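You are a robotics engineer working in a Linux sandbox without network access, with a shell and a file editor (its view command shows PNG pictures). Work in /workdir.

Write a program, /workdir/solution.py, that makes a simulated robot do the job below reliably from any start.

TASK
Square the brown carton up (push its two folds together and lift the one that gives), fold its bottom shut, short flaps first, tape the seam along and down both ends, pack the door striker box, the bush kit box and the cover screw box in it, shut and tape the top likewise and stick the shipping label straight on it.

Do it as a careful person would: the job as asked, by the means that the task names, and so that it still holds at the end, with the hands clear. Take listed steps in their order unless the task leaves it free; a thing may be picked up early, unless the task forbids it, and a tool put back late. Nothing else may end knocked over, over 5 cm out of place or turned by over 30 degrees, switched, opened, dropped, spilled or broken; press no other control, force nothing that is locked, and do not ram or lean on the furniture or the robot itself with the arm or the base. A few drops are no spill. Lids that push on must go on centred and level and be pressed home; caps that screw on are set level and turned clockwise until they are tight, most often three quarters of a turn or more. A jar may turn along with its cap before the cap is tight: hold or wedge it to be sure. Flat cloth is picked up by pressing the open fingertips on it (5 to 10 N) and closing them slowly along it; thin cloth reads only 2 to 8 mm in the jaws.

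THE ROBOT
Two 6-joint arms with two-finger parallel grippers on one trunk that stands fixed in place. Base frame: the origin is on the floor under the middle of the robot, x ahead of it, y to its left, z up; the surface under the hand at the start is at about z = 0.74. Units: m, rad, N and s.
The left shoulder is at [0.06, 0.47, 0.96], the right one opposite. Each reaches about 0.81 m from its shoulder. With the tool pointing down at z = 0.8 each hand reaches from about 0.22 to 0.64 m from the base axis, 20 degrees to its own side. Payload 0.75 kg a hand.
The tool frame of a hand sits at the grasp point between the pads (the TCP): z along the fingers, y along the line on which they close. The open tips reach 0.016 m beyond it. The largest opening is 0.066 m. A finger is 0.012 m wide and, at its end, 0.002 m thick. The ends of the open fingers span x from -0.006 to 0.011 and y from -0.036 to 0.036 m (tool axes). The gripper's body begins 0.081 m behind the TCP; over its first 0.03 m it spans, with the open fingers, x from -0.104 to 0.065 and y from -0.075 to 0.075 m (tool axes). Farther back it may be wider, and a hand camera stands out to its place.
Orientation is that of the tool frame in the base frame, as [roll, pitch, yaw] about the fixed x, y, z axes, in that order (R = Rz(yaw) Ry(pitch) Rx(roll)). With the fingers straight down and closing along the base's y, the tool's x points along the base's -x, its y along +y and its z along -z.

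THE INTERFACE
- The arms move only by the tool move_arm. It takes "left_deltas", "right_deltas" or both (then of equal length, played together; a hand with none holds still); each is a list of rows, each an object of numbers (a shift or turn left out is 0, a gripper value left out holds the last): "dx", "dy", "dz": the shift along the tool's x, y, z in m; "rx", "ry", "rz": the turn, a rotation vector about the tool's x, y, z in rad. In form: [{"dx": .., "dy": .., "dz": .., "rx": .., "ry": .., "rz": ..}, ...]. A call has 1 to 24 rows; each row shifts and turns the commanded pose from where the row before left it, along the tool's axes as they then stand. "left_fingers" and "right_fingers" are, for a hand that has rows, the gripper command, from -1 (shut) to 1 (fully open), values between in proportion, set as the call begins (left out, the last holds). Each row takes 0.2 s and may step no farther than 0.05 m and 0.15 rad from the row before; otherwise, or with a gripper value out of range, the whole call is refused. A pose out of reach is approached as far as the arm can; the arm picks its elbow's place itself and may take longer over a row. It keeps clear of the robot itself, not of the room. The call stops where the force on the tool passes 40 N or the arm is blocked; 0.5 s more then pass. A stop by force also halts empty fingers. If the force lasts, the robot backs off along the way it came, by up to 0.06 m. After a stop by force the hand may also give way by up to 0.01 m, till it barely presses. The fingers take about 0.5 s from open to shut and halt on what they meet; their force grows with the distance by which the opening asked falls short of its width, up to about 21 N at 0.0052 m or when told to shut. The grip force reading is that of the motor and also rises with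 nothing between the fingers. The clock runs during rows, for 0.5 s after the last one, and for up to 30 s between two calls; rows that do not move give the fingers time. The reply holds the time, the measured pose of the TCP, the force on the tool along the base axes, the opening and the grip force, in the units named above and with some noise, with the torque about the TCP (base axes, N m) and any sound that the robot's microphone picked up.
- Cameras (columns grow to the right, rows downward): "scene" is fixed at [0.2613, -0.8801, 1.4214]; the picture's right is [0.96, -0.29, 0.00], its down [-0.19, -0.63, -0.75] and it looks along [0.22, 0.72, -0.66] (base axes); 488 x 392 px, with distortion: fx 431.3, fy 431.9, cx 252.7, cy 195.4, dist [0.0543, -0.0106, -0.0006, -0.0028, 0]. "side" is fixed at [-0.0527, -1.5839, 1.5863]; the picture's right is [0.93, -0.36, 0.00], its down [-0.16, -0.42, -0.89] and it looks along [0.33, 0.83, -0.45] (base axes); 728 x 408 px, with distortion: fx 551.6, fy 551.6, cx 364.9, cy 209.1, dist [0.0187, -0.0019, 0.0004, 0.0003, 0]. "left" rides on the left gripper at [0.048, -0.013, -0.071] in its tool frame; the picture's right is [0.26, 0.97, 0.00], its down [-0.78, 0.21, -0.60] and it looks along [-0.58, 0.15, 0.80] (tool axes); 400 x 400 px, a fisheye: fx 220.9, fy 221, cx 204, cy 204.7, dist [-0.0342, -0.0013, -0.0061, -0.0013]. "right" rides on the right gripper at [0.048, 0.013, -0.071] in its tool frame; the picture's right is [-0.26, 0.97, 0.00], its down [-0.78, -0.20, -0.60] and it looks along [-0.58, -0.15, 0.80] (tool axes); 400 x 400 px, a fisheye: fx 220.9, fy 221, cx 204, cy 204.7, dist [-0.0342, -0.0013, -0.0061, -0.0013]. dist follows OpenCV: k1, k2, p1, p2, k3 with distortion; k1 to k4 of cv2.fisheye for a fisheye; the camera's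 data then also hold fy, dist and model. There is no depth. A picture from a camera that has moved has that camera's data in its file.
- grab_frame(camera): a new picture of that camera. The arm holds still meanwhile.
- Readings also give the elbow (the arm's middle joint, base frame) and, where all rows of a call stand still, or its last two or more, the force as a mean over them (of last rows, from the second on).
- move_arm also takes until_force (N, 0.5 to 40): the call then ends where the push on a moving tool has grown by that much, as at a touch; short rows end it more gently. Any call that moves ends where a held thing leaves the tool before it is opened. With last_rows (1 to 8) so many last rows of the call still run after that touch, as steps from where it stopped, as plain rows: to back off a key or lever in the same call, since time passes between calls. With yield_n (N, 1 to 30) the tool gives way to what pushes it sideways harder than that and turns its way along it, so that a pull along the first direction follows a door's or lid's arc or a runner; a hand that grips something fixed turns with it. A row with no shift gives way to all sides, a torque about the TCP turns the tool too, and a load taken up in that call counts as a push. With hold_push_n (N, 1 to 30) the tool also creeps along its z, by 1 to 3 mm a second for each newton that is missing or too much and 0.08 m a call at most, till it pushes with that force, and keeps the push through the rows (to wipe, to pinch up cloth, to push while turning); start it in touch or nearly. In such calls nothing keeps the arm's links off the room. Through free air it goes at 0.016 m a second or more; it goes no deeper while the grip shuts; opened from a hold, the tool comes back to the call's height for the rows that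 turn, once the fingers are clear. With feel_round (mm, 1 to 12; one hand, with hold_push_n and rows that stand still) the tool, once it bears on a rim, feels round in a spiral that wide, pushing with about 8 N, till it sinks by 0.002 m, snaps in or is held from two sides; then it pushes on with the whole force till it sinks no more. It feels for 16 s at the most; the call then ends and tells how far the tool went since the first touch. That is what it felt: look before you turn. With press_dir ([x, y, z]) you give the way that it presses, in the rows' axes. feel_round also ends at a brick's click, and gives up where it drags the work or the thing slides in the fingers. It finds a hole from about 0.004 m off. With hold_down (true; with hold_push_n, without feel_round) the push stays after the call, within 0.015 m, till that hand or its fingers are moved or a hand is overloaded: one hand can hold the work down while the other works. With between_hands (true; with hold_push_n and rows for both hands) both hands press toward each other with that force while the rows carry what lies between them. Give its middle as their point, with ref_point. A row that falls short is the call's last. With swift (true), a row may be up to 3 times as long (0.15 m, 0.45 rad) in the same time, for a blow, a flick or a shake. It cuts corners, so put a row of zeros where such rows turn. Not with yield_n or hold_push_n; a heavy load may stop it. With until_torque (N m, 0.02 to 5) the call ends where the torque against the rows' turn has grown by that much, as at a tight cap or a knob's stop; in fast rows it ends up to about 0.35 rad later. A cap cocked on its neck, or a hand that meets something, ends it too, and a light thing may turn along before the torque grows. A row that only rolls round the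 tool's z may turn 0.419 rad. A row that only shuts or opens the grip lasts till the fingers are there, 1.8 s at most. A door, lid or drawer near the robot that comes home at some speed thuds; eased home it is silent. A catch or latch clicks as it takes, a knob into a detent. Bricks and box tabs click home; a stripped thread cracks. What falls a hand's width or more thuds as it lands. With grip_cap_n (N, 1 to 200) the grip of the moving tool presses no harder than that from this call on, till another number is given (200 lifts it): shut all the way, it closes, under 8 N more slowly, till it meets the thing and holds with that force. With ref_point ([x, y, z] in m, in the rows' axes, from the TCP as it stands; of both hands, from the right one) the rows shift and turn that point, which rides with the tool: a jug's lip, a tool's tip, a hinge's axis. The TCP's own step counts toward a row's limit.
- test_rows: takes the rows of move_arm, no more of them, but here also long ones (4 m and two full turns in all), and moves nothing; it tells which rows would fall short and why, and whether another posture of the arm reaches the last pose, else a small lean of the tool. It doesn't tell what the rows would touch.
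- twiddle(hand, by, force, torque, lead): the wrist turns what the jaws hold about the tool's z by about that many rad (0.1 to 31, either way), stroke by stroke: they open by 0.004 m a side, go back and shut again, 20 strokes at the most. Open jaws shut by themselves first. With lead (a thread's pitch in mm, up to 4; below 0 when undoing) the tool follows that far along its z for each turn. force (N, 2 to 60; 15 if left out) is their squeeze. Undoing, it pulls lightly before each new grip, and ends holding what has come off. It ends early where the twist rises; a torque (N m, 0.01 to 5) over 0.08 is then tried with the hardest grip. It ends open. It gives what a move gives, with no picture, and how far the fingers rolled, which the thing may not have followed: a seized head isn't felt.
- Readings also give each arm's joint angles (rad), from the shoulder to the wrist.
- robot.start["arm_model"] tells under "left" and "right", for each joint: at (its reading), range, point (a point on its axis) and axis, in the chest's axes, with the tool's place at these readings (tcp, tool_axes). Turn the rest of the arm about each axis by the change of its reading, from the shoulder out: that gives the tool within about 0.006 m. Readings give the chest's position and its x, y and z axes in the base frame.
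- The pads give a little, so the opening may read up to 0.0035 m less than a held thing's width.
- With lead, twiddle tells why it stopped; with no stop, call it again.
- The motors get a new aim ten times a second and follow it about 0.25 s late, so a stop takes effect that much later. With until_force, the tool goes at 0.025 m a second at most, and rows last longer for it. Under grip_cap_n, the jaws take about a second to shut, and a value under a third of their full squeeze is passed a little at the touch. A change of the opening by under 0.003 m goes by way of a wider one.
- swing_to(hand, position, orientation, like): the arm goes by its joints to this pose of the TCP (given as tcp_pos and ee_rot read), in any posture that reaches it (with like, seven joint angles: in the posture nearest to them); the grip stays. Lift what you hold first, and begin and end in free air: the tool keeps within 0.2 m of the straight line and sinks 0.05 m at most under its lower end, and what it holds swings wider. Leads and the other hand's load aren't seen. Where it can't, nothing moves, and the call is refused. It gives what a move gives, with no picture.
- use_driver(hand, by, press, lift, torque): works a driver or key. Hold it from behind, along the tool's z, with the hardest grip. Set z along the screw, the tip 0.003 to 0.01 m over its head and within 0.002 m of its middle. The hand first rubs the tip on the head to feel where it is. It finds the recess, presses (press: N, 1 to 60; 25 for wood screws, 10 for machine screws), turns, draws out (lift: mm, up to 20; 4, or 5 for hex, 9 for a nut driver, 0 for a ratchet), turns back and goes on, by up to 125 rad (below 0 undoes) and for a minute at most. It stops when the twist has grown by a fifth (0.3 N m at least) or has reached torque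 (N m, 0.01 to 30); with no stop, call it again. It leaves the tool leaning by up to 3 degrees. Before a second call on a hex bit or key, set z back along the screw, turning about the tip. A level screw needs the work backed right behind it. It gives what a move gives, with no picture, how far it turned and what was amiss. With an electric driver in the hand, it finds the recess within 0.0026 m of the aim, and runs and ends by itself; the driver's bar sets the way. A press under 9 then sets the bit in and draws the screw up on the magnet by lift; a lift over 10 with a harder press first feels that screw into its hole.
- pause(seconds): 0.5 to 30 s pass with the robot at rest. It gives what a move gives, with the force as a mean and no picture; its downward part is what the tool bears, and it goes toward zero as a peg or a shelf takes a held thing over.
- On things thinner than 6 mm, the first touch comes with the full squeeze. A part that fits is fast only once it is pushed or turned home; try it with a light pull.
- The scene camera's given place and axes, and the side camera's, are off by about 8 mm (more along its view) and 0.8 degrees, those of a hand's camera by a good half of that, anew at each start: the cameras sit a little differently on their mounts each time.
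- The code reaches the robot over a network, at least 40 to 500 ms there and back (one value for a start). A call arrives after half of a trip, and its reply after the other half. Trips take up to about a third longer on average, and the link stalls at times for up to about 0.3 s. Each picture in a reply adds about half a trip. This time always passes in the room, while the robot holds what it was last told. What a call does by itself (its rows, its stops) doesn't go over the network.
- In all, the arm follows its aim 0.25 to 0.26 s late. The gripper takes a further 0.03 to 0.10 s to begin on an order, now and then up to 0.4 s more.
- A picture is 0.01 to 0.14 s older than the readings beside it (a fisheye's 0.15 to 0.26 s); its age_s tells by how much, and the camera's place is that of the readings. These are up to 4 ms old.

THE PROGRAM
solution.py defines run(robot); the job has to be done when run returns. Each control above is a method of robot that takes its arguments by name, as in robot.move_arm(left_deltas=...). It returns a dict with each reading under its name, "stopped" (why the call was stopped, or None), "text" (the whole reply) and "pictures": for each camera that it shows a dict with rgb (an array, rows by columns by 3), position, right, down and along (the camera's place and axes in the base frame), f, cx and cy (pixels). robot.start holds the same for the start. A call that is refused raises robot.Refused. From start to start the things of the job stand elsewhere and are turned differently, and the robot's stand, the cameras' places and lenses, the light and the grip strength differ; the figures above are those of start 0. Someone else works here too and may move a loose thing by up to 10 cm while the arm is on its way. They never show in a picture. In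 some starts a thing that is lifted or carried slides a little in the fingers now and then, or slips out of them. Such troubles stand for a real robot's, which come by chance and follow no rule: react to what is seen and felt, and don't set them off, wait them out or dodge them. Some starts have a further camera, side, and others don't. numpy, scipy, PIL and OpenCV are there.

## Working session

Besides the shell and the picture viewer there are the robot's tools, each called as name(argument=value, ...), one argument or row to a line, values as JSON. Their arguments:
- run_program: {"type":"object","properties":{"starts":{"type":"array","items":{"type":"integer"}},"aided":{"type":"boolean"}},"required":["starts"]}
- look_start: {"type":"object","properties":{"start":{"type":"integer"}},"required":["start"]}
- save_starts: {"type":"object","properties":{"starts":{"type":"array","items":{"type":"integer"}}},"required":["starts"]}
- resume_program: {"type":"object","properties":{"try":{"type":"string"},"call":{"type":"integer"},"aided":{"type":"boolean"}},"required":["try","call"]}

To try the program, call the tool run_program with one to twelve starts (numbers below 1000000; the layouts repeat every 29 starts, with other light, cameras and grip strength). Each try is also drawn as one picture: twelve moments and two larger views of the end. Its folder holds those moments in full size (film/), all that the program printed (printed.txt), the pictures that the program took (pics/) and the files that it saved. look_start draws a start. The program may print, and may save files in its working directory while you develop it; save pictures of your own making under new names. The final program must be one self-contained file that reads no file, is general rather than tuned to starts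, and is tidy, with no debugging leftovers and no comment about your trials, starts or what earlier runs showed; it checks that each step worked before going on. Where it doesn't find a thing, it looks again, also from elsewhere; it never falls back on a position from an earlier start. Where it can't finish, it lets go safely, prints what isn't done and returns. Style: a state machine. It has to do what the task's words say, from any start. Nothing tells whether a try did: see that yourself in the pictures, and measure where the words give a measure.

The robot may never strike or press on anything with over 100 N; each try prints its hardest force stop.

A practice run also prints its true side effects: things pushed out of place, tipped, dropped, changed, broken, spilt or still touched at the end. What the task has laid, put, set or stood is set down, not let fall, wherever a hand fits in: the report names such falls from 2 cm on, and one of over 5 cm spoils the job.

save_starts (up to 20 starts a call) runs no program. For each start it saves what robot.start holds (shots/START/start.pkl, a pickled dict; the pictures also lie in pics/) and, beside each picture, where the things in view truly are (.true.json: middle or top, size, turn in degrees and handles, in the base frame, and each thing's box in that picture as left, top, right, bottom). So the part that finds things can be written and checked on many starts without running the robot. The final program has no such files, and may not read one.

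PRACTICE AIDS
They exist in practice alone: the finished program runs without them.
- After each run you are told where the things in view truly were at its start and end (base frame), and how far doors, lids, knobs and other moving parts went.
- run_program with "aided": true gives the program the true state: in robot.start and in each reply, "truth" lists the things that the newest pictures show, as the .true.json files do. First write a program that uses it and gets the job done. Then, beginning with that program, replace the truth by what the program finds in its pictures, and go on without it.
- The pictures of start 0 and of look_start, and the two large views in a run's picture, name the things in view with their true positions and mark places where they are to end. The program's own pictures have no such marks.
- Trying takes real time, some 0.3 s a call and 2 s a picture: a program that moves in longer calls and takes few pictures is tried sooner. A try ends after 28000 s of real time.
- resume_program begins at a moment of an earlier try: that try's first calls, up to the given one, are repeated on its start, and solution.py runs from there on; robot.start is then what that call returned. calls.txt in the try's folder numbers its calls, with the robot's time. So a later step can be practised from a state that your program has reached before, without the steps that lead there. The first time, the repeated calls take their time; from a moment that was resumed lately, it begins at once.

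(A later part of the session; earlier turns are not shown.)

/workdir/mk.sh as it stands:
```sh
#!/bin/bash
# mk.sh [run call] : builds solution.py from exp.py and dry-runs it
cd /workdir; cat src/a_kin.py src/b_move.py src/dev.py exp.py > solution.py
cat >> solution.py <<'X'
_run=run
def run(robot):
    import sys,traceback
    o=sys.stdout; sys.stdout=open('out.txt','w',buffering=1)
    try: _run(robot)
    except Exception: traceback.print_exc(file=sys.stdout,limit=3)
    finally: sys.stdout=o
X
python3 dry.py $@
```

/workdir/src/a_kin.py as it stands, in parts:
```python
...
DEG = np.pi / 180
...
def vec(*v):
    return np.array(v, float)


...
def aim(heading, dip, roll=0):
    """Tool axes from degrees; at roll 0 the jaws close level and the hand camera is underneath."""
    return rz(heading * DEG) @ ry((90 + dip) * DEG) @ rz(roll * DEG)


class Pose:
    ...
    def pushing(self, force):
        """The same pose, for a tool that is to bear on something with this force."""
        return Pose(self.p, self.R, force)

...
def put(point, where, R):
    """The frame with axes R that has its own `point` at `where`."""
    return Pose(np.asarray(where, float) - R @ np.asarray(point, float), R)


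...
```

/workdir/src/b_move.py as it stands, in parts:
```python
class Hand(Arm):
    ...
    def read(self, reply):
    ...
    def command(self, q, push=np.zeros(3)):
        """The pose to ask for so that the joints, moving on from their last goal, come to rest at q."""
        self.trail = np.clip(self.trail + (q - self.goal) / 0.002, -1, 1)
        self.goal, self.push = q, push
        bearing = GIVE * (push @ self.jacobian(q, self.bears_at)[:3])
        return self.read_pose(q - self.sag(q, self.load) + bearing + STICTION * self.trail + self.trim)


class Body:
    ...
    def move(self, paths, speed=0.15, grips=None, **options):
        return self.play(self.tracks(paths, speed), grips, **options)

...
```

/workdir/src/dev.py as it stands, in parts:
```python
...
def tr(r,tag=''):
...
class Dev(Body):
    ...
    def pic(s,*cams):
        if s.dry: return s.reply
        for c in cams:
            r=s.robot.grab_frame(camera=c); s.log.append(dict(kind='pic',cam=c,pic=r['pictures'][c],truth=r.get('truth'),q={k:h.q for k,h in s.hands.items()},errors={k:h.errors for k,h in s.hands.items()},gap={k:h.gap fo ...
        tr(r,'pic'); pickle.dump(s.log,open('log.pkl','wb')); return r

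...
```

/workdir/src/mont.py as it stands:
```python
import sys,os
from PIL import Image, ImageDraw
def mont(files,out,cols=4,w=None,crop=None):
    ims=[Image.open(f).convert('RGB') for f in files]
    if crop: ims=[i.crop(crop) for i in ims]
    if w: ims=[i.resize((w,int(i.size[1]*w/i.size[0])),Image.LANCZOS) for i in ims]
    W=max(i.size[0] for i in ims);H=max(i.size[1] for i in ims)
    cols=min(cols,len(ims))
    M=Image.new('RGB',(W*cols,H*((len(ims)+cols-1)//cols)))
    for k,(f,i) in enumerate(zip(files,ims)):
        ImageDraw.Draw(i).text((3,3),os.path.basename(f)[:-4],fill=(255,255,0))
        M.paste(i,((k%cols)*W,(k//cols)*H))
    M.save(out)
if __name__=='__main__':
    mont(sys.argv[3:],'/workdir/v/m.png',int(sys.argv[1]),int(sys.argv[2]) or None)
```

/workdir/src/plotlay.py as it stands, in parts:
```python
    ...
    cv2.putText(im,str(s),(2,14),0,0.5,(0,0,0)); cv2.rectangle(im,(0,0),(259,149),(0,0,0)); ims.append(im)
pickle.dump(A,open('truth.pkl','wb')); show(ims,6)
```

```bash
cd /workdir; cat src/a_kin.py src/b_move.py
```

```text
import cv2
import numpy as np
from scipy.optimize import least_squares
from scipy.spatial.transform import Rotation

LEFT, RIGHT = HANDS = ('left', 'right')
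X, Y, Z = np.eye(3)
DEG = np.pi / 180
BENCH = 0.74


class Trouble(Exception):
    """A step did not come out as it has to."""


# ---------------------------------------------------------------- geometry

def vec(*v):
    return np.array(v, float)


def norm(v):
    return float(np.linalg.norm(v))


def unit(v):
    return np.asarray(v, float) / norm(v)


def wrap(a, period=2 * np.pi):
    return (a + period / 2) % period - period / 2


def rot(v):
    return Rotation.from_rotvec(v).as_matrix()


def rotvec(R):
    return Rotation.from_matrix(R).as_rotvec()


def rx(a):
    c, s = np.cos(a), np.sin(a)
    return np.array([[1, 0, 0], [0, c, -s], [0, s, c]])


def ry(a):
    c, s = np.cos(a), np.sin(a)
    return np.array([[c, 0, s], [0, 1, 0], [-s, 0, c]])


def rz(a):
    c, s = np.cos(a), np.sin(a)
    return np.array([[c, -s, 0], [s, c, 0], [0, 0, 1]])


def axes(z, x=None, y=None):
    """The rotation with this z whose x (or y) is nearest to the one given."""
    z = unit(z)
    y = unit(np.cross(z, x if y is None else np.cross(y, z)))
    return np.stack([np.cross(y, z), y, z], 1)


def aim(heading, dip, roll=0):
    """Tool axes from degrees; at roll 0 the jaws close level and the hand camera is underneath."""
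    return rz(heading * DEG) @ ry((90 + dip) * DEG) @ rz(roll * DEG)


class Pose:
    """A frame. `a @ b` chains two of them, `a(points)` maps points out of it."""

    def __init__(self, p=(0, 0, 0), R=None, push=(0, 0, 0)):
        self.p = np.array(p, float)
        self.R = np.eye(3) if R is None else R
        self.push = np.array(push, float)

    def pushing(self, force):
        """The same pose, for a tool that is to bear on something with this force."""
        return Pose(self.p, self.R, force)

    def __matmul__(self, other):
        return Pose(self.p + self.R @ other.p, self.R @ other.R)

    def __call__(self, *points):
        return np.asarray(points[0] if len(points) == 1 else points, float) @ self.R.T + self.p

    def __add__(self, shift):
        return Pose(self.p + shift, self.R, self.push)

    @property
    def inv(self):
        return Pose(-self.R.T @ self.p, self.R.T)

    @property
    def yaw(self):
        return float(np.arctan2(self.R[1, 0], self.R[0, 0]))

    def toward(self, other, share):
        turn = rotvec(self.R.T @ other.R)
        return Pose(self.p + (other.p - self.p) * share, self.R @ rot(turn * share),
                    self.push + (other.push - self.push) * share)

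    def apart(self, other):
        return norm(self.p - other.p), norm(rotvec(self.R.T @ other.R))


def put(point, where, R):
    """The frame with axes R that has its own `point` at `where`."""
    return Pose(np.asarray(where, float) - R @ np.asarray(point, float), R)


def on_bench(x, y, yaw):
    return Pose((x, y, BENCH), rz(yaw))


# ---------------------------------------------------------------- arms

UPPER_ARM, ELBOW_SET, FOREARM, HAND = 0.30585, 0.19596, 0.3, 0.1998
JOINT_MIN = vec(-3.054, -1.815, 0.035, -3.054, -1.8326, -3.054)
JOINT_MAX = vec(3.054, 1.2217, 3.1067, 3.054, 2.199, 3.054)
GIVE = vec(10, 2.4, 2.4, 9, 8, 9) * 1e-3            # rad that a joint yields per N m
STICTION = vec(3.7, 11, 7.5, 3, 2, 4.5) * 1e-3      # rad that a moving joint trails by
LENS = {LEFT: Pose((0.048, -0.0128, -0.0705), rot([-0.5438, -0.4187, 1.2638])),
        RIGHT: Pose((0.048, 0.0128, -0.0705), rot([-0.4482, -0.5825, 1.7582]))}


class Arm:
    """Kinematics of one arm. `errors` holds 6 joint zeros, the shift (3) and lean (2) of its
    foot and the shift (3) and lean (2) of its camera; with them, poses are true ones."""

    def __init__(self, side):
        self.side = side
        self.sign = 1.0 if side == RIGHT else -1.0
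        self.shoulder = vec(0.06, -0.47 * self.sign, 0.96)
        self.set_errors(np.zeros(16))

    def set_errors(self, e):
        self.errors = e.copy()
        self.zeros = e[:6].copy()
        self.foot = put(self.shoulder, self.shoulder + e[6:9], rx(e[9]) @ ry(e[10]))
        self.lens = Pose(LENS[self.side].p + e[11:14], rx(e[14]) @ ry(e[15]) @ LENS[self.side].R)

    def chain(self, q):
        """Elbow, wrist, the six joint axes and the tool, as the motors reckon them."""
        base = rz(self.sign * q[0])
        elbow = self.shoulder + base @ ry(q[1] + ELBOW_SET)[:, 2] * UPPER_ARM
        fore = base @ ry(q[1] + q[2]) @ rz(self.sign * q[3])
        wrist = elbow + fore[:, 2] * FOREARM
        R = fore @ ry(q[4]) @ rz(self.sign * q[5])
        s = self.sign
        joints = np.array([s * Z, base[:, 1], base[:, 1], s * fore[:, 2], fore[:, 1], s * R[:, 2]])
        return elbow, wrist, joints, Pose(wrist + R[:, 2] * HAND, R)

    def read_pose(self, q):
        return self.chain(q)[3]

    def true_pose(self, q):
        return self.foot @ self.read_pose(q + self.zeros)

    def jacobian(self, q, point=(0, 0, 0)):
        elbow, wrist, joints, tool = self.chain(q)
        pivots = np.array([self.shoulder, self.shoulder, elbow, wrist, wrist, wrist])
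        return np.vstack([np.cross(joints, tool(point) - pivots).T, joints.T])

    def postures(self, pose):
        """Both wrist postures for a pose as the motors reckon it."""
        d = pose.p - pose.R[:, 2] * HAND - self.shoulder
        c = (d @ d - UPPER_ARM ** 2 - FOREARM ** 2) / (2 * UPPER_ARM * FOREARM)
        if abs(c) > 1:
            return []
        bend, heading = np.arccos(c), np.arctan2(d[1], d[0])
        lean = np.arctan2(np.hypot(d[0], d[1]), d[2]) - np.arctan2(FOREARM * np.sin(bend), UPPER_ARM + FOREARM * c)
        M, s = (rz(heading) @ ry(lean + bend)).T @ pose.R, self.sign
        return [vec(s * heading, lean - ELBOW_SET, bend + ELBOW_SET, s * np.arctan2(k * M[1, 2], k * M[0, 2]),
                    k * np.arccos(np.clip(M[2, 2], -1, 1)), s * np.arctan2(k * M[2, 1], -k * M[2, 0]))
                for k in (1, -1)]

    def solutions(self, pose):
        """Joint readings that give a true pose, clear of the joints' ends and of full stretch."""
        found = [q - self.zeros for q in self.postures(self.foot.inv @ pose)]
        return [q for q in found if (q > JOINT_MIN + 0.05).all() and (q < JOINT_MAX - 0.05).all() and q[2] > 0.42]

    def solve(self, pose, near=vec(0, 0, 1.5, 0, 1.5, 0)):
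        return min(self.solutions(pose), key=lambda q: np.abs(q - near).sum(), default=None)

    def sag(self, q, load):
        """How far the joints yield to the arm's weight and to a load (kg, its middle in tool axes)."""
        torque = -9.8 * (0.9 * self.jacobian(q, (0, 0, -0.11))[2] + load[0] * self.jacobian(q, load[1])[2])
        forearm = 1.33 * np.sin(q[1] + q[2])
        return GIVE * (torque + vec(0, forearm + 3.97 * np.sin(q[1] + ELBOW_SET), forearm, 0, 0, 0))


class Hand(Arm):
    """An arm in use: what it reads, where it is meant to be and what it was last told."""

    def __init__(self, side, reply):
        super().__init__(side)
        self.load = (0.0, np.zeros(3))
        self.bears_at = vec(0, 0, 0.016)
        self.trim = np.zeros(6)
        self.trail = np.zeros(6)
        self.push = np.zeros(3)
        self.read(reply)
        self.goal, self.told = self.q.copy(), self.reading

    def read(self, reply):
        s = self.side
        self.reading = Pose(reply[s + '_tcp_pos'], Rotation.from_euler('xyz', reply[s + '_ee_rot']).as_matrix())
        q = np.delete(np.array(reply[s + '_joint angles'], float), 2)
        J = self.jacobian(q)[:3]
        self.q = q + J.T @ np.linalg.solve(J @ J.T + 0.01 * np.eye(3), self.reading.p - self.read_pose(q).p)
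        self.gap = reply[s + '_finger_gap']
        self.force = np.array(reply[s + '_contact_force'], float)

    @property
    def at(self):
        return self.true_pose(self.q)

    @property
    def aim(self):
        return self.true_pose(self.goal).pushing(self.push)

    def command(self, q, push=np.zeros(3)):
        """The pose to ask for so that the joints, moving on from their last goal, come to rest at q."""
        self.trail = np.clip(self.trail + (q - self.goal) / 0.002, -1, 1)
        self.goal, self.push = q, push
        bearing = GIVE * (push @ self.jacobian(q, self.bears_at)[:3])
        return self.read_pose(q - self.sag(q, self.load) + bearing + STICTION * self.trail + self.trim)


class Body:
    """Moves the two hands along paths of true poses."""

    def __init__(self, robot):
        self.robot = robot
        self.reply = robot.start
        self.hands = {side: Hand(side, robot.start) for side in HANDS}
        self.left, self.right = self.hands[LEFT], self.hands[RIGHT]

    def take(self, reply, moved):
        self.reply = reply
        for hand in self.hands.values():
            hand.read(reply)
        if reply['stopped']:
            for hand in moved:
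                hand.goal, hand.told = hand.q.copy(), hand.reading
                hand.trim, hand.push = np.zeros(6), np.zeros(3)

    def play(self, tracks, grips=None, **options):
        """Runs joint tracks ({hand: [(q, push), ...]}, of one length); False if the robot stopped on the way."""
        poses = {hand: [hand.told] + [hand.command(*step) for step in track] for hand, track in tracks.items()}
        rows = {hand: [] for hand in tracks}
        for i in range(1, len(next(iter(poses.values())))):
            parts = max(int(max(d / 0.049, a / 0.148)) + 1 for d, a in (p[i - 1].apart(p[i]) for p in poses.values()))
            for hand, p in poses.items():
                for k in range(parts):
                    step = p[i - 1].toward(p[i], k / parts).inv @ p[i - 1].toward(p[i], (k + 1) / parts)
                    values = map(float, [*step.p, *rotvec(step.R)])
                    rows[hand].append(dict(zip(('dx', 'dy', 'dz', 'rx', 'ry', 'rz'), values)))
        for hand, gap in (grips or {}).items():
            options[hand.side + '_fingers'] = float(np.clip(gap / 0.033 - 1, -1, 1))
        for hand, p in poses.items():
            hand.told = p[-1]
        for i in range(0, len(next(iter(rows.values()))), 24):
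            deltas = {hand.side + '_deltas': r[i:i + 24] for hand, r in rows.items()}
            self.take(self.robot.move_arm(**deltas, **options), tracks)
            if self.reply['stopped']:
                return False
        return True

    def tracks(self, paths, speed):
        """Joint tracks that follow straight lines through the given poses."""
        paths = {hand: [hand.aim] + (p if isinstance(p, list) else [p]) for hand, p in paths.items()}
        tracks = {hand: [(hand.goal, hand.push)] for hand in paths}
        for i in range(1, len(next(iter(paths.values())))):
            spans = [p[i - 1].apart(p[i]) for p in paths.values()]
            count = max(int(max(d / (0.2 * speed), a / min(0.14, 1.6 * speed)) - 1e-6) + 1 for d, a in spans)
            for hand, p in paths.items():
                for k in range(count):
                    pose = p[i - 1].toward(p[i], (k + 1) / count)
                    q = hand.solve(pose, tracks[hand][-1][0])
                    if q is None or np.abs(q - tracks[hand][-1][0]).max() > 1.0:
                        raise Trouble(f'the {hand.side} hand cannot follow its path at {pose.p.round(3)}')
                    tracks[hand].append((q, pose.push))
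        return {hand: track[1:] for hand, track in tracks.items()}

    def move(self, paths, speed=0.15, grips=None, **options):
        return self.play(self.tracks(paths, speed), grips, **options)

    def grip(self, grips, rows=3, **options):
        return self.play({hand: [(hand.goal, hand.push)] * rows for hand in grips}, grips, **options)

    def turn_joints(self, goals, grips=None):
        """Goes by the joints, in free air."""
        count = 1
        for hand, q in goals.items():
            hand.trim = np.zeros(6)
            poses = [hand.read_pose(hand.goal + (q - hand.goal) * s) for s in np.linspace(0, 1, 9)]
            need = max(max(d / 0.045, a / 0.14) for d, a in (a.apart(b) for a, b in zip(poses, poses[1:])))
            count = max(count, int(8 * need) + 1, int(np.abs(q - hand.goal).max() / 0.2) + 1)
        shares = np.arange(1, count + 1) / count
        return self.play({hand: [(hand.goal + (q - hand.goal) * s,) for s in shares] for hand, q in goals.items()}, grips)

    def swing(self, hand, q):
        hand.trim = np.zeros(6)
        before = hand.goal, hand.trail
        pose = hand.command(q)
        try:
            reply = self.robot.swing_to(hand=hand.side, position=pose.p.tolist(), like=np.insert(q, 2, 0).tolist(),
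                                        orientation=Rotation.from_matrix(pose.R).as_euler('xyz').tolist())
        except self.robot.Refused as refusal:
            hand.goal, hand.trail = before
            raise Trouble(str(refusal))
        hand.told = pose
        self.take(reply, [hand])

    def settle(self, *hands):
        """Takes out what is left of the servo error of hands that touch nothing."""
        for _ in range(2):
            off = [hand for hand in hands if hand.at.apart(hand.aim)[0] > 0.0015]
            if not off:
                break
            for hand in off:
                hand.trim += np.clip(hand.goal - hand.q, -0.02, 0.02)
            self.play({hand: [(hand.goal, hand.push)] for hand in off})
```

```bash
cd /workdir; cat src/c_cam.py src/dev.py exp.py src/lab.py; cat out.sh last.sh
```

```text
# ---------------------------------------------------------------- cameras

class View:
    """A picture, with its lens and the place it was taken from."""

    def __init__(self, picture, hand=None):
        self.rgb = np.ascontiguousarray(picture['rgb'])
        self.f = vec(picture['f'], picture.get('fy', picture['f']))
        self.c = vec(picture['cx'], picture['cy'])
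        self.k = np.array(picture.get('dist', np.zeros(5)), float)
        self.fisheye = picture.get('model') == 'fisheye'
        self.hand, self.q, self.gap = hand, hand and hand.q.copy(), hand and hand.gap
        self.pose = Pose(picture['position'], axes(picture['along'], x=picture['right']))
        self.place()

    def place(self):
        if self.hand:
            self.pose = self.hand.true_pose(self.q) @ self.hand.lens

    def stretch(self, angle):
        t, k = np.minimum(angle, 1.35) ** 2, self.k
        return 1 + t * (k[0] + t * (k[1] + t * (k[2] + t * k[3])))

    def distort(self, xy):
        k, x, y = self.k, xy[..., 0], xy[..., 1]
        r = np.minimum(x * x + y * y, 2)
        g = 1 + r * (k[0] + r * (k[1] + r * k[4]))
        return np.stack([x * g + 2 * k[2] * x * y + k[3] * (r + 2 * x * x),
                         y * g + k[2] * (r + 2 * y * y) + 2 * k[3] * x * y], -1)

    def project(self, points):
        p = self.pose.inv(points)
        if self.fisheye:
            r = np.hypot(p[..., 0], p[..., 1]) + 1e-12
            angle = np.arctan2(r, p[..., 2])
            return p[..., :2] * (angle * self.stretch(angle) / r)[..., None] * self.f + self.c
        return self.distort(p[..., :2] / np.maximum(p[..., 2:], 1e-3)) * self.f + self.c

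    def rays(self, pixels):
        seen = (np.asarray(pixels, float) - self.c) / self.f
        if self.fisheye:
            angle = r = np.linalg.norm(seen, axis=-1, keepdims=True) + 1e-12
            for _ in range(10):
                angle = r / self.stretch(angle)
            d = np.concatenate([seen * np.sin(angle) / r, np.cos(angle)], -1)
        else:
            xy = seen
            for _ in range(6):
                xy = xy + seen - self.distort(xy)
            d = np.concatenate([xy, np.ones_like(xy[..., :1])], -1)
        return d / np.linalg.norm(d, axis=-1, keepdims=True) @ self.pose.R.T

    def on_level(self, pixels, z):
        d = self.rays(pixels)
        return self.pose.p + d * (z - self.pose.p[2]) / d[..., 2:]

    def sample(self, image, points):
        uv = self.project(points).astype(np.float32)
        return cv2.remap(image, uv[..., 0], uv[..., 1], cv2.INTER_LINEAR)

import pickle, time
np.set_printoptions(linewidth=200, suppress=True)
def tr(r,tag=''):
    T=r.get('truth') or []; o=[]
    for t in sorted(T,key=lambda t:t['name']):
        n=t['name']
        if 'now' in t:
            if abs(t['now'])>=1 and n[-9:] not in('back wall',): o.append(''.join(w[0] for w in n.split()[2:])+'=%g'%t['now'])
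        elif n in('brown carton','red tape gun'): o.append(f"{n.split()[-1]} {t['centre']} y{t['yaw']:g} t{t['tilt']}")
        elif 'tape' in n: o.append(str(t))
    print('   T',tag,' '.join(o))
class Dev(Body):
    verbose=True
    def __init__(s,robot,start=None):
        super().__init__(robot); s.log=[]; s.t=time.time()
        if start is not None:
            cal=pickle.load(open('/workdir/cal.pkl','rb'))
            for h in HANDS: s.hands[h].set_errors(cal[start,h])
        s.mem={}; s.dry=type(robot).__name__=='Dry'
        if s.dry and robot.dry:
            for h in HANDS: s.hands[h].__dict__.update(robot.dry[h])
            s.mem=robot.dry['mem']
        elif robot.start['t']>0:
            import glob,os
            key=s.key(robot.start)
            for f in sorted(glob.glob('/workdir/runs/*/states.pkl'),key=os.path.getmtime,reverse=True):
                got=None
                with open(f,'rb') as fh:
                    while True:
                        try: k,st=pickle.load(fh)
                        except Exception: break
                        if np.abs(k-key).max()<0.004: got=st
                if got:
                    print('resumed from',f)
                    for h in HANDS: s.hands[h].__dict__.update(got[h])
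                    s.mem=got['mem']; break
            else: print('NO STATE')
    def key(s,r): return np.r_[r['t']*0.01,r['left_tcp_pos'],r['right_tcp_pos']]
    def keep(s):
        with open('states.pkl','ab') as f: pickle.dump((s.key(s.reply),dict({h:dict(s.hands[h].__dict__) for h in HANDS},mem=s.mem)),f)
    def take(s,reply,moved):
        aims={h:h.aim for h in moved}
        if s.dry:
            for h in moved: h.q=h.goal.copy(); print(h.side[0],h.aim.p.round(3),h.q.round(2))
            return
        super().take(reply,moved); s.keep()
        extra=[l for l in reply['text'].split('\n') if not l.startswith(('t:','left_','right_','chest','right joints','left joints','stops so far'))]
        if s.verbose or extra:
            for h in moved:
                print(h.side[0],reply['t'],'r%.0f'%(time.time()-s.t),aims[h].p.round(3),'e',((h.at.p-aims[h].p)*1e3).round(0),(rotvec(h.at.R@aims[h].R.T)/DEG).round(0),'F',h.force.round(0),'g%.1f'%(h.gap*1e3),extra or '')
    def to(s,hand,pose,near=None):
        q=hand.solve(pose) if near is None else hand.solve(pose,near)
        if q is None: raise Trouble(f'no ik {hand.side} {pose.p}')
        s.swing(hand,q)
    def pic(s,*cams):
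        if s.dry: return s.reply
        for c in cams:
            r=s.robot.grab_frame(camera=c); s.log.append(dict(kind='pic',cam=c,pic=r['pictures'][c],truth=r.get('truth'),q={k:h.q for k,h in s.hands.items()},errors={k:h.errors for k,h in s.hands.items()},gap={k:h.gap for k,h in s.hands.items()}))
        tr(r,'pic'); pickle.dump(s.log,open('log.pkl','wb')); return r

import sys as _sys, types as _types
_m=_types.ModuleType('devpose'); _m.Pose=Pose; Pose.__module__='devpose'; _sys.modules['devpose']=_m
ROLLER=vec(0.142,-0.051,0.002); tip=vec(0,0,0.016)
def gunR(h,n,phi):
    gz=-vec(np.cos(h*DEG),np.sin(h*DEG),0); t=-np.cross(gz,n)
    return axes(gz,x=np.cos(phi*DEG)*n+np.sin(phi*DEG)*t)
def eye(hand,frm,at,up=Z):
    """tool pose whose camera at frm sees `at` in its free direction, upright"""
    Rc=axes(vec(-0.22,-0.06*hand.sign,0.97),x=X); Rw=axes(np.subtract(at,frm),x=up)
    return put(hand.lens.p,frm,Rw@Rc.T)
def run(robot):
    b=Dev(robot,13); L,R=b.left,b.right; b.verbose=False
    b.move({L:put(tip,[0.44,-0.005,0.742],aim(-90,62,90)),R:put(tip,[0.44,-0.395,0.748],aim(90,62,-90))},0.08,grips={L:0,R:0})
    def st(a,f,dip,g=0,r=0.152):
        k=min(1,a/50); pl=vec(0.44,-0.012+0.002*k,0.742); pr=vec(0.44,-0.235,0.7437)+r*vec(0,-np.cos(a*DEG),np.sin(a*DEG)); d=unit(pr-pl)
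        return {L:put(tip,pl,aim(-90,62-22*k,90)).pushing(f*d),R:put(tip-Y*g/2,pr,aim(90,dip,-90)).pushing(-f*d)}
    G=0.066
    for arg in [(1.8,0,62),(1.8,25,62),(8,25,62),(16,20,62),(28,12,62),None,(28,13,62,G),(45,8,50,G),(60,6,38,G),(75,5,25,G),(90,3,10,G)]:
        if arg is None: b.grip({R:G}); tr(b.reply,'open'); continue
        b.move(st(*arg),0.05); tr(b.reply,arg[0])
    def clamp(C,f,out=0):
        return {L:(C@put(tip,(0,0.113+out,0.025),aim(-90,0,90))).pushing(-f*Y),R:(C@put(tip,(0,-0.113-out,0.025),aim(90,0,-90))).pushing(f*Y)}
    C=Pose((0.44,-0.125,0.818))
    b.move({R:put(tip+Y*G/2,(0.44,-0.236,0.83),aim(90,-8,-90))},0.05); tr(b.reply,'lever'); print(R.force)
    b.move({L:[L.aim.pushing((0,0,0))+Y*0.008,clamp(C,0,0.015)[L]]},0.05); tr(b.reply)
    b.move({R:R.aim+Z*-0.012},0.05); tr(b.reply,'down'); print(R.force)
    b.move(clamp(C,0),0.03,grips={L:0.066}); tr(b.reply)
    b.verbose=True
    b.move(clamp(C,6),0.05); tr(b.reply)
    b.move(clamp(C+Z*0.09,6),0.05); tr(b.reply); b.verbose=False
    for a in (30,60,90): b.move(clamp(Pose(C.p+Z*0.09,ry(a*DEG)),6),0.08); tr(b.reply)
    b.pic('side')
    C=Pose((0.37,-0.15,0.867),ry(90*DEG)); b.move(clamp(C+Z*0.02,6),0.05); b.verbose=True
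    b.move(clamp(C,6),0.05); b.pic('side'); b.verbose=False
    b.move(clamp(C,0,0.05),0.02); tr(b.reply); tr(robot.pause(seconds=5)); b.pic('side','scene')
# offline helper: everything in one namespace
import pickle,glob,json,sys,os,types
from PIL import Image
for _f in sorted(glob.glob('/workdir/src/[a-z]_*.py')): exec(compile(open(_f).read(),_f,'exec'))
np.set_printoptions(linewidth=200,suppress=True)
_m=types.ModuleType('devpose'); _m.Pose=Pose; sys.modules['devpose']=_m
def views(run,cams=None):
    out=[]
    for l in pickle.load(open(glob.glob(f'/workdir/runs/{run}*')[0]+'/log.pkl','rb')):
        if l['kind']!='pic' or (cams and l['cam'] not in cams): continue
        hs={}
        for k in HANDS:
            if 'q' in l: h=Arm(k); h.set_errors(l['errors'][k]); h.q=l['q'][k]; h.gap=l['gap'][k]
            else: h=Hand(k,l['r'])
            hs[k]=h
        v=View(l['pic'],hs.get(l['cam'])); v.hands=hs; v.truth={t['name']:t for t in l.get('truth') or []}; v.cam=l['cam']; v.log=l; out.append(v)
    return out
def show(ims,cols,scale=1):
    ims=[cv2.resize(i if i.ndim==3 else np.dstack([i]*3),None,fx=scale,fy=scale,interpolation=cv2.INTER_AREA if scale<1 else cv2.INTER_CUBIC) for i in map(lambda i:np.clip(i,0,255).astype(np.uint8),ims)]
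    H=max(i.shape[0] for i in ims); W=max(i.shape[1] for i in ims); M=np.zeros((H*-(-len(ims)//cols),W*cols,3),np.uint8)
    for n,i in enumerate(ims): M[n//cols*H:n//cols*H+i.shape[0],n%cols*W:n%cols*W+i.shape[1]]=i
    Image.fromarray(M).save('/workdir/v/m.png')
#!/bin/bash
d=$(ls -dt /workdir/runs/*/|head -1); echo $d; cut -c1-${1:-200} $d/out.txt
#!/bin/bash
# usage: last.sh COLS WIDTH [pattern]  -> montage of the last run's pictures
rm -f /workdir/v/m.png; d=$(ls -dt /workdir/runs/*/ | head -1); echo $d; cd $d/pics; python3 /workdir/src/mont.py $1 $2 $(ls *.png | grep -v '^000' | grep -E "${3:-.}")
```

View /workdir/start0/pics/000_side.png

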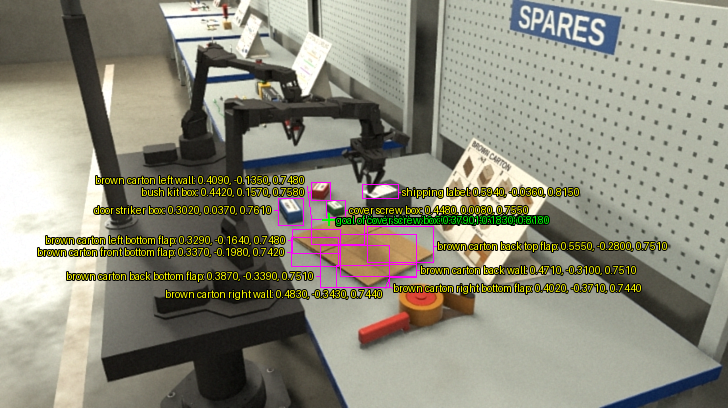

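```bash
cd /workdir; cat dry.py exp_tape.py; ls runs; cat runs/026*/out.txt | cut -c1-200; cat runs/022*/out.txt | cut -c1-200
```

```text
import sys,pickle,runpy
m=runpy.run_path('/workdir/solution.py')
class Dry:
    class Refused(Exception): pass
    start=pickle.load(open('/workdir/shots/13/start.pkl','rb')); dry=None
    def __getattr__(s,n): return lambda **k: dict(s.start,text='')
r=Dry()
if len(sys.argv)>2:
    d='/workdir/runs/'+sys.argv[1]; t=float(open(d+'/calls.txt').read().split('\n')[int(sys.argv[2])-1].split()[1])
    with open(d+'/states.pkl','rb') as f:
        while True:
            try: k,st=pickle.load(f)
            except Exception: break
            if k[0]*100<t+0.1: r.dry=st
try: m['_run'](r); print('DRY OK')
except Exception as e:
    import traceback; print('DRY FAIL',repr(e),[l.line for l in traceback.extract_tb(e.__traceback__)[1:3]])
def run(robot):
    b=Dev(robot,13); L,R=b.left,b.right
    T=Pose((0.479,-0.516,0.93),rz(11*DEG)@ry(37*DEG)).inv@Pose((0.437,-0.542,0.959),rz(10*DEG)@ry(1*DEG)@axes(-Z,x=-X))
    R.load=(0.6,T.inv(0,0,0)); R.bears_at=T.inv(ROLLER)
    t=rz(-25*DEG)@Y; p0=vec(0.45,-0.33,0.7645)
    def P(s,h,phi,f=0): return (put(ROLLER,p0+t*s+Z*h,gunR(-25,-Z,phi))@T).pushing(-Z*f)
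    b.move({L:L.aim.pushing((0,0,0))+Z*0.12,R:R.aim.pushing((0,0,0))+Z*0.03})
    b.to(L,eye(L,(0.33,-0.1,0.87),(0.47,-0.29,0.78))); b.pic('left')
    b.to(R,P(0,0.05,-20)); print(R.q); b.pic('left')
    b.move({R:[P(0,0,-20),P(0,0,-20,6)]},0.03); b.pic('left')
    for s in (0.04,0.08):
        b.move({R:P(s,0,-20,6)},0.03); b.pic('left')
    b.move({R:P(0.08,0.04,-20)},0.03); b.pic('left')
    b.move({R:P(0.08,0.04,30)},0.03); b.pic('left')
    b.move({R:P(0.14,0.02,40)},0.03); b.pic('left')
003_start27
004_start27
005_start6
006_start13
006_start18
006_start6
007_start13
008_start13
009_start13
010_start13
011_start13
012_start13
013_start13
014_start13
015_start13
016_start13
017_start13
018_start13
019_start13
020_start13
021_start13
022_start13
023_start13
024_start13
025_start13
026_start13
resumed from /workdir/runs/022_start13/states.pkl
   T 1.8 carton [0.44, -0.125, 0.742] y-90 t0 lw=2 rw=2 gun [0.484, -0.516, 0.769] y10 t0
   T 1.8 carton [0.44, -0.125, 0.742] y-90 t0 lw=2 rw=2 gun [0.484, -0.516, 0.769] y10 t0
   T 8 carton [0.44, -0.113, 0.742] y-90 t0 lw=2 rw=2
   T 16 carton [0.44, -0.113, 0.742] y-90 t0 lw=2 rw=2
   T 28 carton [0.44, -0.113, 0.742] y-90 t0 lw=2 rw=2
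   T open carton [0.44, -0.113, 0.742] y-90 t0 lw=2 rw=2
   T 28 carton [0.44, -0.113, 0.742] y-90 t0 lw=2 rw=2 gun [0.484, -0.516, 0.769] y10 t0
   T 45 carton [0.44, -0.113, 0.742] y-90 t0 lw=2 rw=2
   T 60 carton [0.44, -0.113, 0.742] y-90 t0 lw=2 rw=2
   T 75 carton [0.44, -0.113, 0.742] y-90 t0 lw=2 rw=2
   T 90 carton [0.44, -0.113, 0.742] y-90 t0 lw=2 rw=2
   T lever carton [0.44, -0.113, 0.742] y-90 t0 lw=2 rw=2
[-3.4  0.5  3.9]
   T  carton [0.44, -0.113, 0.742] y-90 t0 lw=2 rw=2
   T down carton [0.44, -0.113, 0.742] y-90 t0 lw=2 rw=2
[-2.9 -0.6  1.8]
   T  carton [0.44, -0.113, 0.742] y-90 t0 lw=2 rw=2
l 33.0 r21 [0.44  0.004 0.843] e [-10.  -8.   0.] [-0. -0. -1.] F [-3.  2.  3.] g65.9 
r 33.0 r21 [ 0.44  -0.254  0.843] e [-6.  9.  0.] [0. 0. 1.] F [ 2. -0. -3.] g65.9 
   T  carton [0.44, -0.113, 0.742] y-90 t0 lw=2 rw=2
l 35.4 r23 [0.44  0.004 0.933] e [-10.  -7.  -2.] [-0.  0. -1.] F [ 4. -2. -3.] g65.9 
r 35.4 r23 [ 0.44  -0.254  0.933] e [-6.  9. -1.] [-0.  0.  2.] F [ 4. -0. -3.] g65.9 
   T  carton [0.44, -0.113, 0.742] y-90 t0 lw=2 rw=2
   T  carton [0.44, -0.113, 0.742] y-90 t0 lw=2 rw=2
   T  carton [0.44, -0.113, 0.742] y-90 t0 lw=2 rw=2
   T  carton [0.44, -0.113, 0.742] y-90 t0 lw=2 rw=2
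   T pic carton [0.44, -0.113, 0.742] y-90 t0 lw=2 rw=2
l 43.7 r30 [ 0.395 -0.021  0.867] e [-10.  -6.   1.] [-0. -0. -1.] F [-3.  3.  3.] g65.9 
r 43.7 r30 [ 0.395 -0.279  0.867] e [-6.  8.  0.] [0. 0. 2.] F [-3.  1.  2.] g65.9 
   T pic carton [0.44, -0.113, 0.742] y-90 t0 lw=2 rw=2
   T  carton [0.44, -0.113, 0.742] y-90 t0 lw=2 rw=2
   T  carton [0.44, -0.113, 0.742] y-90 t0 lw=2 rw=2
   T pic carton [0.44, -0.113, 0.742] y-90 t0 lw=2
   T 1.2 carton [0.44, -0.125, 0.742] y-90 t0 lw=2 rw=2 gun [0.484, -0.516, 0.769] y10 t0
   T 1.2 carton [0.438, -0.125, 0.742] y-90 t0 lw=2 rw=2 gun [0.484, -0.516, 0.769] y10 t0
   T 6 carton [0.438, -0.125, 0.742] y-90 t0 lw=6.3 rw=6.3 gun [0.484, -0.516, 0.769] y10 t0
   T 10 carton [0.438, -0.125, 0.742] y-90 t0 lw=10.5 rw=10.5 gun [0.484, -0.516, 0.769] y10 t0
   T 15 carton [0.438, -0.124, 0.742] y-90 t0 lw=14.9 rw=14.9 gun [0.484, -0.516, 0.769] y10 t0
   T 22 carton [0.438, -0.125, 0.742] y-90 t0 lw=22.6 rw=22.6 gun [0.484, -0.516, 0.769] y10 t0
   T 30 carton [0.438, -0.125, 0.742] y-90 t0 lw=31.3 rw=31.3
   T 45 carton [0.437, -0.126, 0.743] y-89 t1 lw=46.8 rw=46.8
   T 60 carton [0.439, -0.123, 0.742] y-90 t0 lw=59 rw=59
   T 75 carton [0.44, -0.122, 0.742] y-90 t0 lw=73.4 rw=73.4
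   T 88 carton [0.44, -0.121, 0.742] y-90 t0 lw=87.6 rw=87.6
   T  carton [0.44, -0.122, 0.754] y-89 t6 lw=93.9 rw=93.9
l 25.9 r26 [0.44  0.004 0.843] e [  5.   3. -34.] [21. -1.  0.] F [-3.  2.  8.] g64.0 ['stopped in row 3 (right hand): the force on the tool passed its limit at 50 N (the readings are from after the s
r 25.9 r26 [ 0.44  -0.254  0.843] e [ 7.  4. 77.] [-5. -3.  0.] F [ 3. -1. -1.] g41.7 ['stopped in row 3 (right hand): the force on the tool passed its limit at 50 N (the readings are from after the s
   T  carton [0.445, -0.13, 0.776] y-89 t18 lw=108.1 rw=108.1
l 28.1 r28 [0.44  0.004 0.843] e [ 3.  1. -9.] [ 6. -1.  0.] F [ 1. -0. -2.] g65.5 ['stopped in row 8 (right hand): the force on the tool passed its limit at 41 N (the readings are from after the stop
r 28.1 r28 [ 0.44  -0.254  0.843] e [12.  8. 73.] [ 4. -6. -0.] F [ 1. -1.  2.] g38.6 ['stopped in row 8 (right hand): the force on the tool passed its limit at 41 N (the readings are from after the s
   T pic carton [0.451, -0.126, 0.775] y-89 t18 lw=109.5 rw=109.5
l 30.9 r32 [0.44  0.004 0.933] e [-8. -8. 15.] [-1. -1. -1.] F [ 4. -3. -4.] g65.5 
r 30.9 r32 [ 0.44  -0.254  0.933] e [-3.  5.  4.] [-0. -1.  0.] F [ 4. -1. -3.] g36.7 
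   T  carton [0.438, -0.081, 0.861] y-87 t46 lw=106.9 rw=106.9
l 32.5 r34 [0.452 0.004 0.93 ] e [-10.  -9.  19.] [-1. -2. -1.] F [-5.  4.  0.] g65.9 
r 32.5 r34 [ 0.452 -0.254  0.93 ] e [-3.  5.  4.] [-0. -1.  1.] F [-4. -1.  2.] g36.7 
   T  carton [0.41, -0.082, 0.867] y-110 t53 lw=107.4 rw=107.4
l 34.1 r35 [0.462 0.004 0.92 ] e [-1. -4. 27.] [-2. -3. -0.] F [-4.  7.  5.] g65.9 
r 34.1 r35 [ 0.462 -0.254  0.92 ] e [-3.  4.  5.] [-0. -1.  1.] F [-4. -3.  3.] g36.7 
   T  carton [0.42, -0.076, 0.871] y-118 t55 lw=105.7 rtf=1.2 rw=105.7
l 35.7 r36 [0.465 0.004 0.908] e [11.  3. 34.] [-3. -4.  1.] F [-2.  8.  7.] g65.9 
r 35.7 r36 [ 0.465 -0.254  0.908] e [1. 0. 9.] [ 0. -1. -0.] F [-3. -5.  4.] g36.7 
   T  carton [0.427, -0.075, 0.874] y-124 t56 ftf=4.7 lw=103.9 rtf=1.3 rw=103.9
   T pic carton [0.427, -0.074, 0.874] y-124 t56 ftf=4.7 lw=103.8 rtf=1.3 rw=103.8
l 37.5 r38 [0.445 0.004 0.867] e [21.  9. 35.] [-3. -2.  2.] F [ 3. 11.  8.] g65.9 
r 37.5 r38 [ 0.445 -0.254  0.867] e [13. -7. 25.] [ 2. -3. -2.] F [  4. -10.  16.] g37.1 
   T pic carton [0.416, -0.078, 0.855] y-122 t46 ftf=5.6 lw=99.9 rtf=1.5 rw=99.8
l 40.2 r41 [0.445 0.044 0.867] e [-1. -4. 15.] [-1. -1. -0.] F [ 4. -3. -4.] g65.5 
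r 40.2 r41 [ 0.445 -0.294  0.867] e [ 1. -1.  5.] [-0. -1. -0.] F [-1.  1.  2.] g36.7 
   T  carton [0.411, -0.064, 0.836] y-114 t36 ftf=1.6 lw=74.2 rtf=1.4 rw=74.2
   T  carton [0.413, -0.064, 0.835] y-114 t35 ftf=1.6 lw=74.2 rtf=1.4 rw=74.2
   T pic carton [0.413, -0.064, 0.835] y-114 t35 ftf=1.6 lw=74.2 rtf=1.4 rw=74.2
```

```bash
cd /workdir; python3 - <<'E'
import re
s=open('src/b_move.py').read()
s=s.replace("""                hand.goal, hand.told = hand.q.copy(), hand.reading
                hand.trim, hand.push = np.zeros(6), np.zeros(3)
""","""                hand.goal, hand.trim, hand.trail = hand.q.copy(), np.zeros(6), np.zeros(6)
                hand.told = hand.command(hand.goal)
""")
open('src/b_move.py','w').write(s)
import pickle
T=pickle.load(open('truth.pkl','rb'))
t=T[13]
for k in (t.values() if isinstance(t,dict) else t):
    print(k)
E
cat runs/022*/calls.txt | cut -c1-100 | head -16
```

```text
{'name': 'brown carton', 'centre': [0.44, -0.125, 0.742], 'size': [0.22, 0.101, 0.004], 'yaw': -90.0, 'tilt': 0, 'foot_top_z': [0.74, 0.743]}
{'name': 'door striker box', 'centre': [0.323, 0.072, 0.761], 'size': [0.11, 0.052, 0.042], 'yaw': -169.0, 'tilt': 0, 'foot_top_z': [0.74, 0.782], 'box': [137, 78, 176, 146]}
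{'name': 'brown carton inside', 'top': [0.395, -0.125, 0.818], 'size': [0.208, 0.138], 'yaw': -90.0}
{'name': 'bush kit box', 'centre': [0.507, 0.082, 0.758], 'size': [0.07, 0.048, 0.036], 'yaw': -10.0, 'tilt': 0, 'foot_top_z': [0.74, 0.776], 'box': [129, 173, 162, 214]}
{'name': 'cover screw box', 'centre': [0.472, 0.201, 0.755], 'size': [0.06, 0.04, 0.03], 'yaw': -42.0, 'tilt': 0, 'foot_top_z': [0.74, 0.77], 'box': [187, 177, 220, 207]}
{'name': 'shipping label', 'centre': [0.588, 0.13, 0.815], 'size': [0.064, 0.1, 0.0], 'yaw': -90.0, 'tilt': 0, 'foot_top_z': [0.814, 0.816], 'box': [140, 224, 178, 258]}
{'name': 'brown carton left bottom flap', 'centre': [0.355, -0.09, 0.748], 'handles': [[0.325, -0.114, 0.749]], 'moves': 'turns', 'axis': [0.0, -1.0, 0.03], 'pivot': [0.393, -0.09, 0.748], 'now': 0.0, 'shut_open': [90.0, 0.0], 'box': [39, 76, 118, 146]}
{'name': 'brown carton front bottom flap', 'centre': [0.351, -0.125, 0.742], 'handles': [[0.321, -0.089, 0.742]], 'moves': 'turns', 'axis': [0.0, 1.0, 0.0], 'pivot': [0.389, -0.125, 0.742], 'now': 0.0, 'shut_open': [90.0, 0.0], 'box': [16, 62, 122, 149]}
{'name': 'brown carton left wall', 'centre': [0.44, -0.09, 0.748], 'moves': 'turns', 'axis': [-1.0, 0.0, 0.0], 'pivot': [0.44, -0.165, 0.749], 'now': 2.0, 'shut_open': [90.0, 0.0], 'box': [41, 114, 113, 174]}
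{'name': 'brown carton back bottom flap', 'centre': [0.351, -0.275, 0.751], 'handles': [[0.321, -0.311, 0.751]], 'moves': 'turns', 'axis': [0.0, -1.0, 0.0], 'pivot': [0.389, -0.275, 0.751], 'now': 0.0, 'shut_open': [90.0, 0.0], 'box': [-23, 53, 67, 151]}
{'name': 'brown carton back wall', 'centre': [0.44, -0.275, 0.751], 'moves': 'turns', 'axis': [-1.0, 0.0, 0.0], 'pivot': [0.44, -0.385, 0.749], 'now': 178.0, 'shut_open': [90.0, 0.0], 'box': [-19, 90, 62, 179]}
{'name': 'brown carton right bottom flap', 'centre': [0.355, -0.31, 0.744], 'handles': [[0.325, -0.286, 0.744]], 'moves': 'turns', 'axis': [0.0, 1.0, -0.03], 'pivot': [0.393, -0.31, 0.744], 'now': -0.0, 'shut_open': [90.0, 0.0]}
{'name': 'brown carton left top flap', 'centre': [0.525, -0.09, 0.748], 'handles': [[0.555, -0.09, 0.748]], 'moves': 'turns', 'axis': [0.0, 1.0, -0.03], 'pivot': [0.487, -0.09, 0.748], 'now': 0.0, 'shut_open': [90.0, 0.0], 'box': [49, 163, 79, 180]}
{'name': 'brown carton right wall', 'centre': [0.44, -0.31, 0.744], 'moves': 'turns', 'axis': [-1.0, 0.0, 0.0], 'pivot': [0.44, -0.235, 0.743], 'now': 2.0, 'shut_open': [90.0, 0.0]}
{'name': 'brown carton front top flap', 'centre': [0.529, -0.125, 0.742], 'handles': [[0.559, -0.125, 0.742]], 'moves': 'turns', 'axis': [0.0, -1.0, 0.0], 'pivot': [0.491, -0.125, 0.742], 'now': 0.0, 'shut_open': [90.0, 0.0]}
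{'name': 'brown carton back top flap', 'centre': [0.529, -0.275, 0.751], 'handles': [[0.558, -0.275, 0.751]], 'moves': 'turns', 'axis': [0.0, 1.0, 0.0], 'pivot': [0.491, -0.275, 0.751], 'now': 0.0, 'shut_open': [90.0, 0.0], 'box': [-10, 140, 53, 191]}
1 4.0 s swing_to
2 8.0 s swing_to
3 10.6 s move_arm
4 11.4 s move_arm
5 12.2 s move_arm
6 13.2 s move_arm
7 14.2 s move_arm
8 15.2 s move_arm
9 16.2 s move_arm
10 17.6 s move_arm
11 19.0 s move_arm
12 20.4 s move_arm
13 21.8 s move_arm
14 23.2 s move_arm
15 24.8 s move_arm
16 25.9 s move_arm
```

```bash
cd /workdir; cat > exp.py <<'E'
def run(robot):
    b=Dev(robot,13); L,R=b.left,b.right; b.verbose=False
    b.move({L:[L.aim.pushing((0,0,0))+Y*0.008,put(tip,(0.42,0.0,0.84),aim(-90,25,90)),put(tip,(0.34,0.0,0.83),aim(-70,15,90))]},0.1); tr(b.reply)
    for a in (0,20,45,70,90,100,70,40,0):
        p=vec(0.3925,-0.0135,0.825)+0.05*vec(-np.cos(a*DEG),-np.sin(a*DEG),0)
        b.move({L:put(tip,p,aim(-62,10,90))},0.05); tr(b.reply,a); print(L.force,R.force)
        if a==100: b.pic('side','left')
    b.move({R:R.aim.pushing((0,0,0))+vec(0,-0.08,0.03)},0.05); tr(b.reply); tr(robot.pause(seconds=5)); b.pic('side','left')
E
./mk.sh 022_start13 13 | tail -1
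```

```text
DRY OK
```

resume_program(
  try="022_start13",
  call=13,
  aided=true,
)

```text
start 13: the program ran to its end; ended at 44 s after 16 calls; force stops 0; side effects: none; picture: runs/027_start13/film.png
truly, at the start (base frame, m): brown carton middle [0.44, -0.125, 0.742], turned -90.0 degrees; door striker box middle [0.323, 0.072, 0.761], turned -169.0 degrees; brown carton inside top [0.395, -0.125, 0.818], turned -90.0 degrees; bush kit box middle [0.507, 0.082, 0.758], turned -10.0 degrees; cover screw box middle [0.472, 0.201, 0.755], turned -42.0 degrees; shipping label middle [0.588, 0.13, 0.815], turned -90.0 degrees; brown carton left bottom flap middle [0.355, -0.09, 0.748], turned to 0.0 degrees (shut 90.0, open 0.0); brown carton front bottom flap middle [0.351, -0.125, 0.742], turned to 0.0 degrees (shut 90.0, open 0.0); brown carton left wall middle [0.44, -0.09, 0.748], turned to 2.0 degrees (shut 90.0, open 0.0); brown carton back bottom flap middle [0.351, -0.275, 0.751], turned to 0.0 degrees (shut 90.0, open 0.0); brown carton back wall middle [0.44, -0.275, 0.751], turned to 178.0 degrees (shut 90.0, open 0.0); brown carton right bottom flap middle [0.355, -0.31, 0.744], turned to -0.0 degrees (shut 90.0, open 0.0); brown carton left top flap middle [0.525, -0.09, 0.748], turned to 0.0 degrees (shut 90.0, open 0.0); brown carton right wall middle [0.44, -0.31, 0.744], turned to 2.0 degrees (shut 90.0, open 0.0); brown carton front top flap middle [0.529, -0.125, 0.742], turned to 0.0 degrees (shut 90.0, open 0.0); brown carton back top flap middle [0.529, -0.275, 0.751], turned to 0.0 degrees (shut 90.0, open 0.0)
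truly, at the end (base frame, m): brown carton middle [0.376, -0.122, 0.765], turned -75.0 degrees; door striker box middle [0.373, 0.008, 0.761], turned -151.0 degrees; bush kit box middle [0.507, 0.082, 0.758], turned -10.0 degrees; cover screw box middle [0.472, 0.201, 0.755], turned -42.0 degrees; shipping label middle [0.588, 0.13, 0.815], turned -90.0 degrees; brown carton left wall middle [0.364, -0.077, 0.834], turned to 46.6 degrees (shut 90.0, open 0.0); brown carton left bottom flap middle [0.282, -0.099, 0.834], turned to 0.0 degrees (shut 90.0, open 0.0); brown carton left top flap middle [0.446, -0.055, 0.834], turned to 0.0 degrees (shut 90.0, open 0.0); brown carton back wall middle [0.408, -0.242, 0.853], turned to 133.4 degrees (shut 90.0, open 0.0); brown carton right wall middle [0.421, -0.287, 0.784], turned to 46.6 degrees (shut 90.0, open 0.0); brown carton front bottom flap middle [0.29, -0.145, 0.765], turned to 0.2 degrees (shut 90.0, open 0.0); brown carton back bottom flap middle [0.323, -0.265, 0.853], turned to 0.0 degrees (shut 90.0, open 0.0); brown carton back top flap middle [0.494, -0.219, 0.853], turned to 0.0 degrees (shut 90.0, open 0.0); brown carton front top flap middle [0.462, -0.099, 0.766], turned to 1.0 degrees (shut 90.0, open 0.0); brown carton right bottom flap middle [0.338, -0.308, 0.784], turned to -0.0 degrees (shut 90.0, open 0.0); brown carton right top flap middle [0.502, -0.264, 0.784], turned to -0.0 degrees (shut 90.0, open 0.0)
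truly, parts that move: brown carton left bottom flap turns from 90 (shut) to 0 (open) degrees: 0 at the start, 0 to 0 on the way, 0 at the end; brown carton front bottom flap turns from 90 (shut) to 0 (open) degrees: 0 at the start, 0 to 0.2 on the way, 0.2 at the end; brown carton left wall turns from 90 (shut) to 0 (open) degrees: 2 at the start, 2 to 107 on the way, 46.6 at the end; brown carton back bottom flap turns from 90 (shut) to 0 (open) degrees: 0 at the start, 0 to 0 on the way, 0 at the end; brown carton back wall turns from 90 (shut) to 0 (open) degrees: 178 at the start, 73 to 178 on the way, 133.4 at the end; brown carton right bottom flap turns from 90 (shut) to 0 (open) degrees: -0 at the start, -0 to -0 on the way, -0 at the end; brown carton left top flap turns from 90 (shut) to 0 (open) degrees: 0 at the start, 0 to 0 on the way, 0 at the end; brown carton right wall turns from 90 (shut) to 0 (open) degrees: 2 at the start, 2 to 107 on the way, 46.6 at the end
```

```bash
cd /workdir; ./out.sh; ./last.sh 2 600
```

```text
/workdir/runs/027_start13/
resumed from /workdir/runs/022_start13/states.pkl
   T  carton [0.375, -0.096, 0.789] y-70 t20 lw=77 rw=77
   T 0 carton [0.378, -0.108, 0.784] y-70 t21 lw=83.4 rw=83.4
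[-2.   6.4  2.8] [ 0.9 -2.9  1.2]
   T 20 carton [0.384, -0.12, 0.782] y-71 t22 lw=89.5 rw=89.5
[-5.1 13.6  5.1] [ 0.5 -3.7  4.9]
   T 45 carton [0.394, -0.138, 0.783] y-71 t22 lw=97.1 rw=97.1
[-8.6 18.6  9.1] [-0.5 -5.6 11.1]
   T 70 carton [0.409, -0.149, 0.783] y-76 t22 lw=103.3 rw=103.3
[-9.4 19.3  9.3] [-2.1 -5.3 14.2]
   T 90 carton [0.42, -0.154, 0.784] y-81 t23 lw=106 rw=106
[-8.4 17.1  8.1] [-2.3 -3.3 14. ]
   T 100 carton [0.423, -0.155, 0.784] y-82 t23 lw=106.9 rw=106.9
[-7.6 14.7  6.8] [-2.1 -3.6 14.4]
   T pic carton [0.424, -0.155, 0.784] y-82 t23 lw=107 rw=107
   T 70 carton [0.412, -0.152, 0.782] y-76 t22 lw=104.5 rw=104.5
[ 3.2  0.6 -5. ] [ 0.4 -2.2 12.4]
   T 40 carton [0.393, -0.14, 0.781] y-70 t21 lw=97.5 rw=97.5
[ 2.6 -3.3 -5.5] [-0.3 -3.   9.4]
   T 0 carton [0.378, -0.109, 0.783] y-71 t21 lw=84.7 rw=84.7
[ 1.5 -3.  -5.3] [ 1.3 -1.2  1.5]
   T  carton [0.376, -0.122, 0.765] y-75 t12 ftf=1 lw=46.6 rw=46.6
   T  carton [0.376, -0.122, 0.765] y-75 t12 ftf=1 lw=46.6 rw=46.6
   T pic carton [0.376, -0.122, 0.765] y-75 t12 ftf=1 lw=46.6 rw=46.6
/workdir/runs/027_start13/
```

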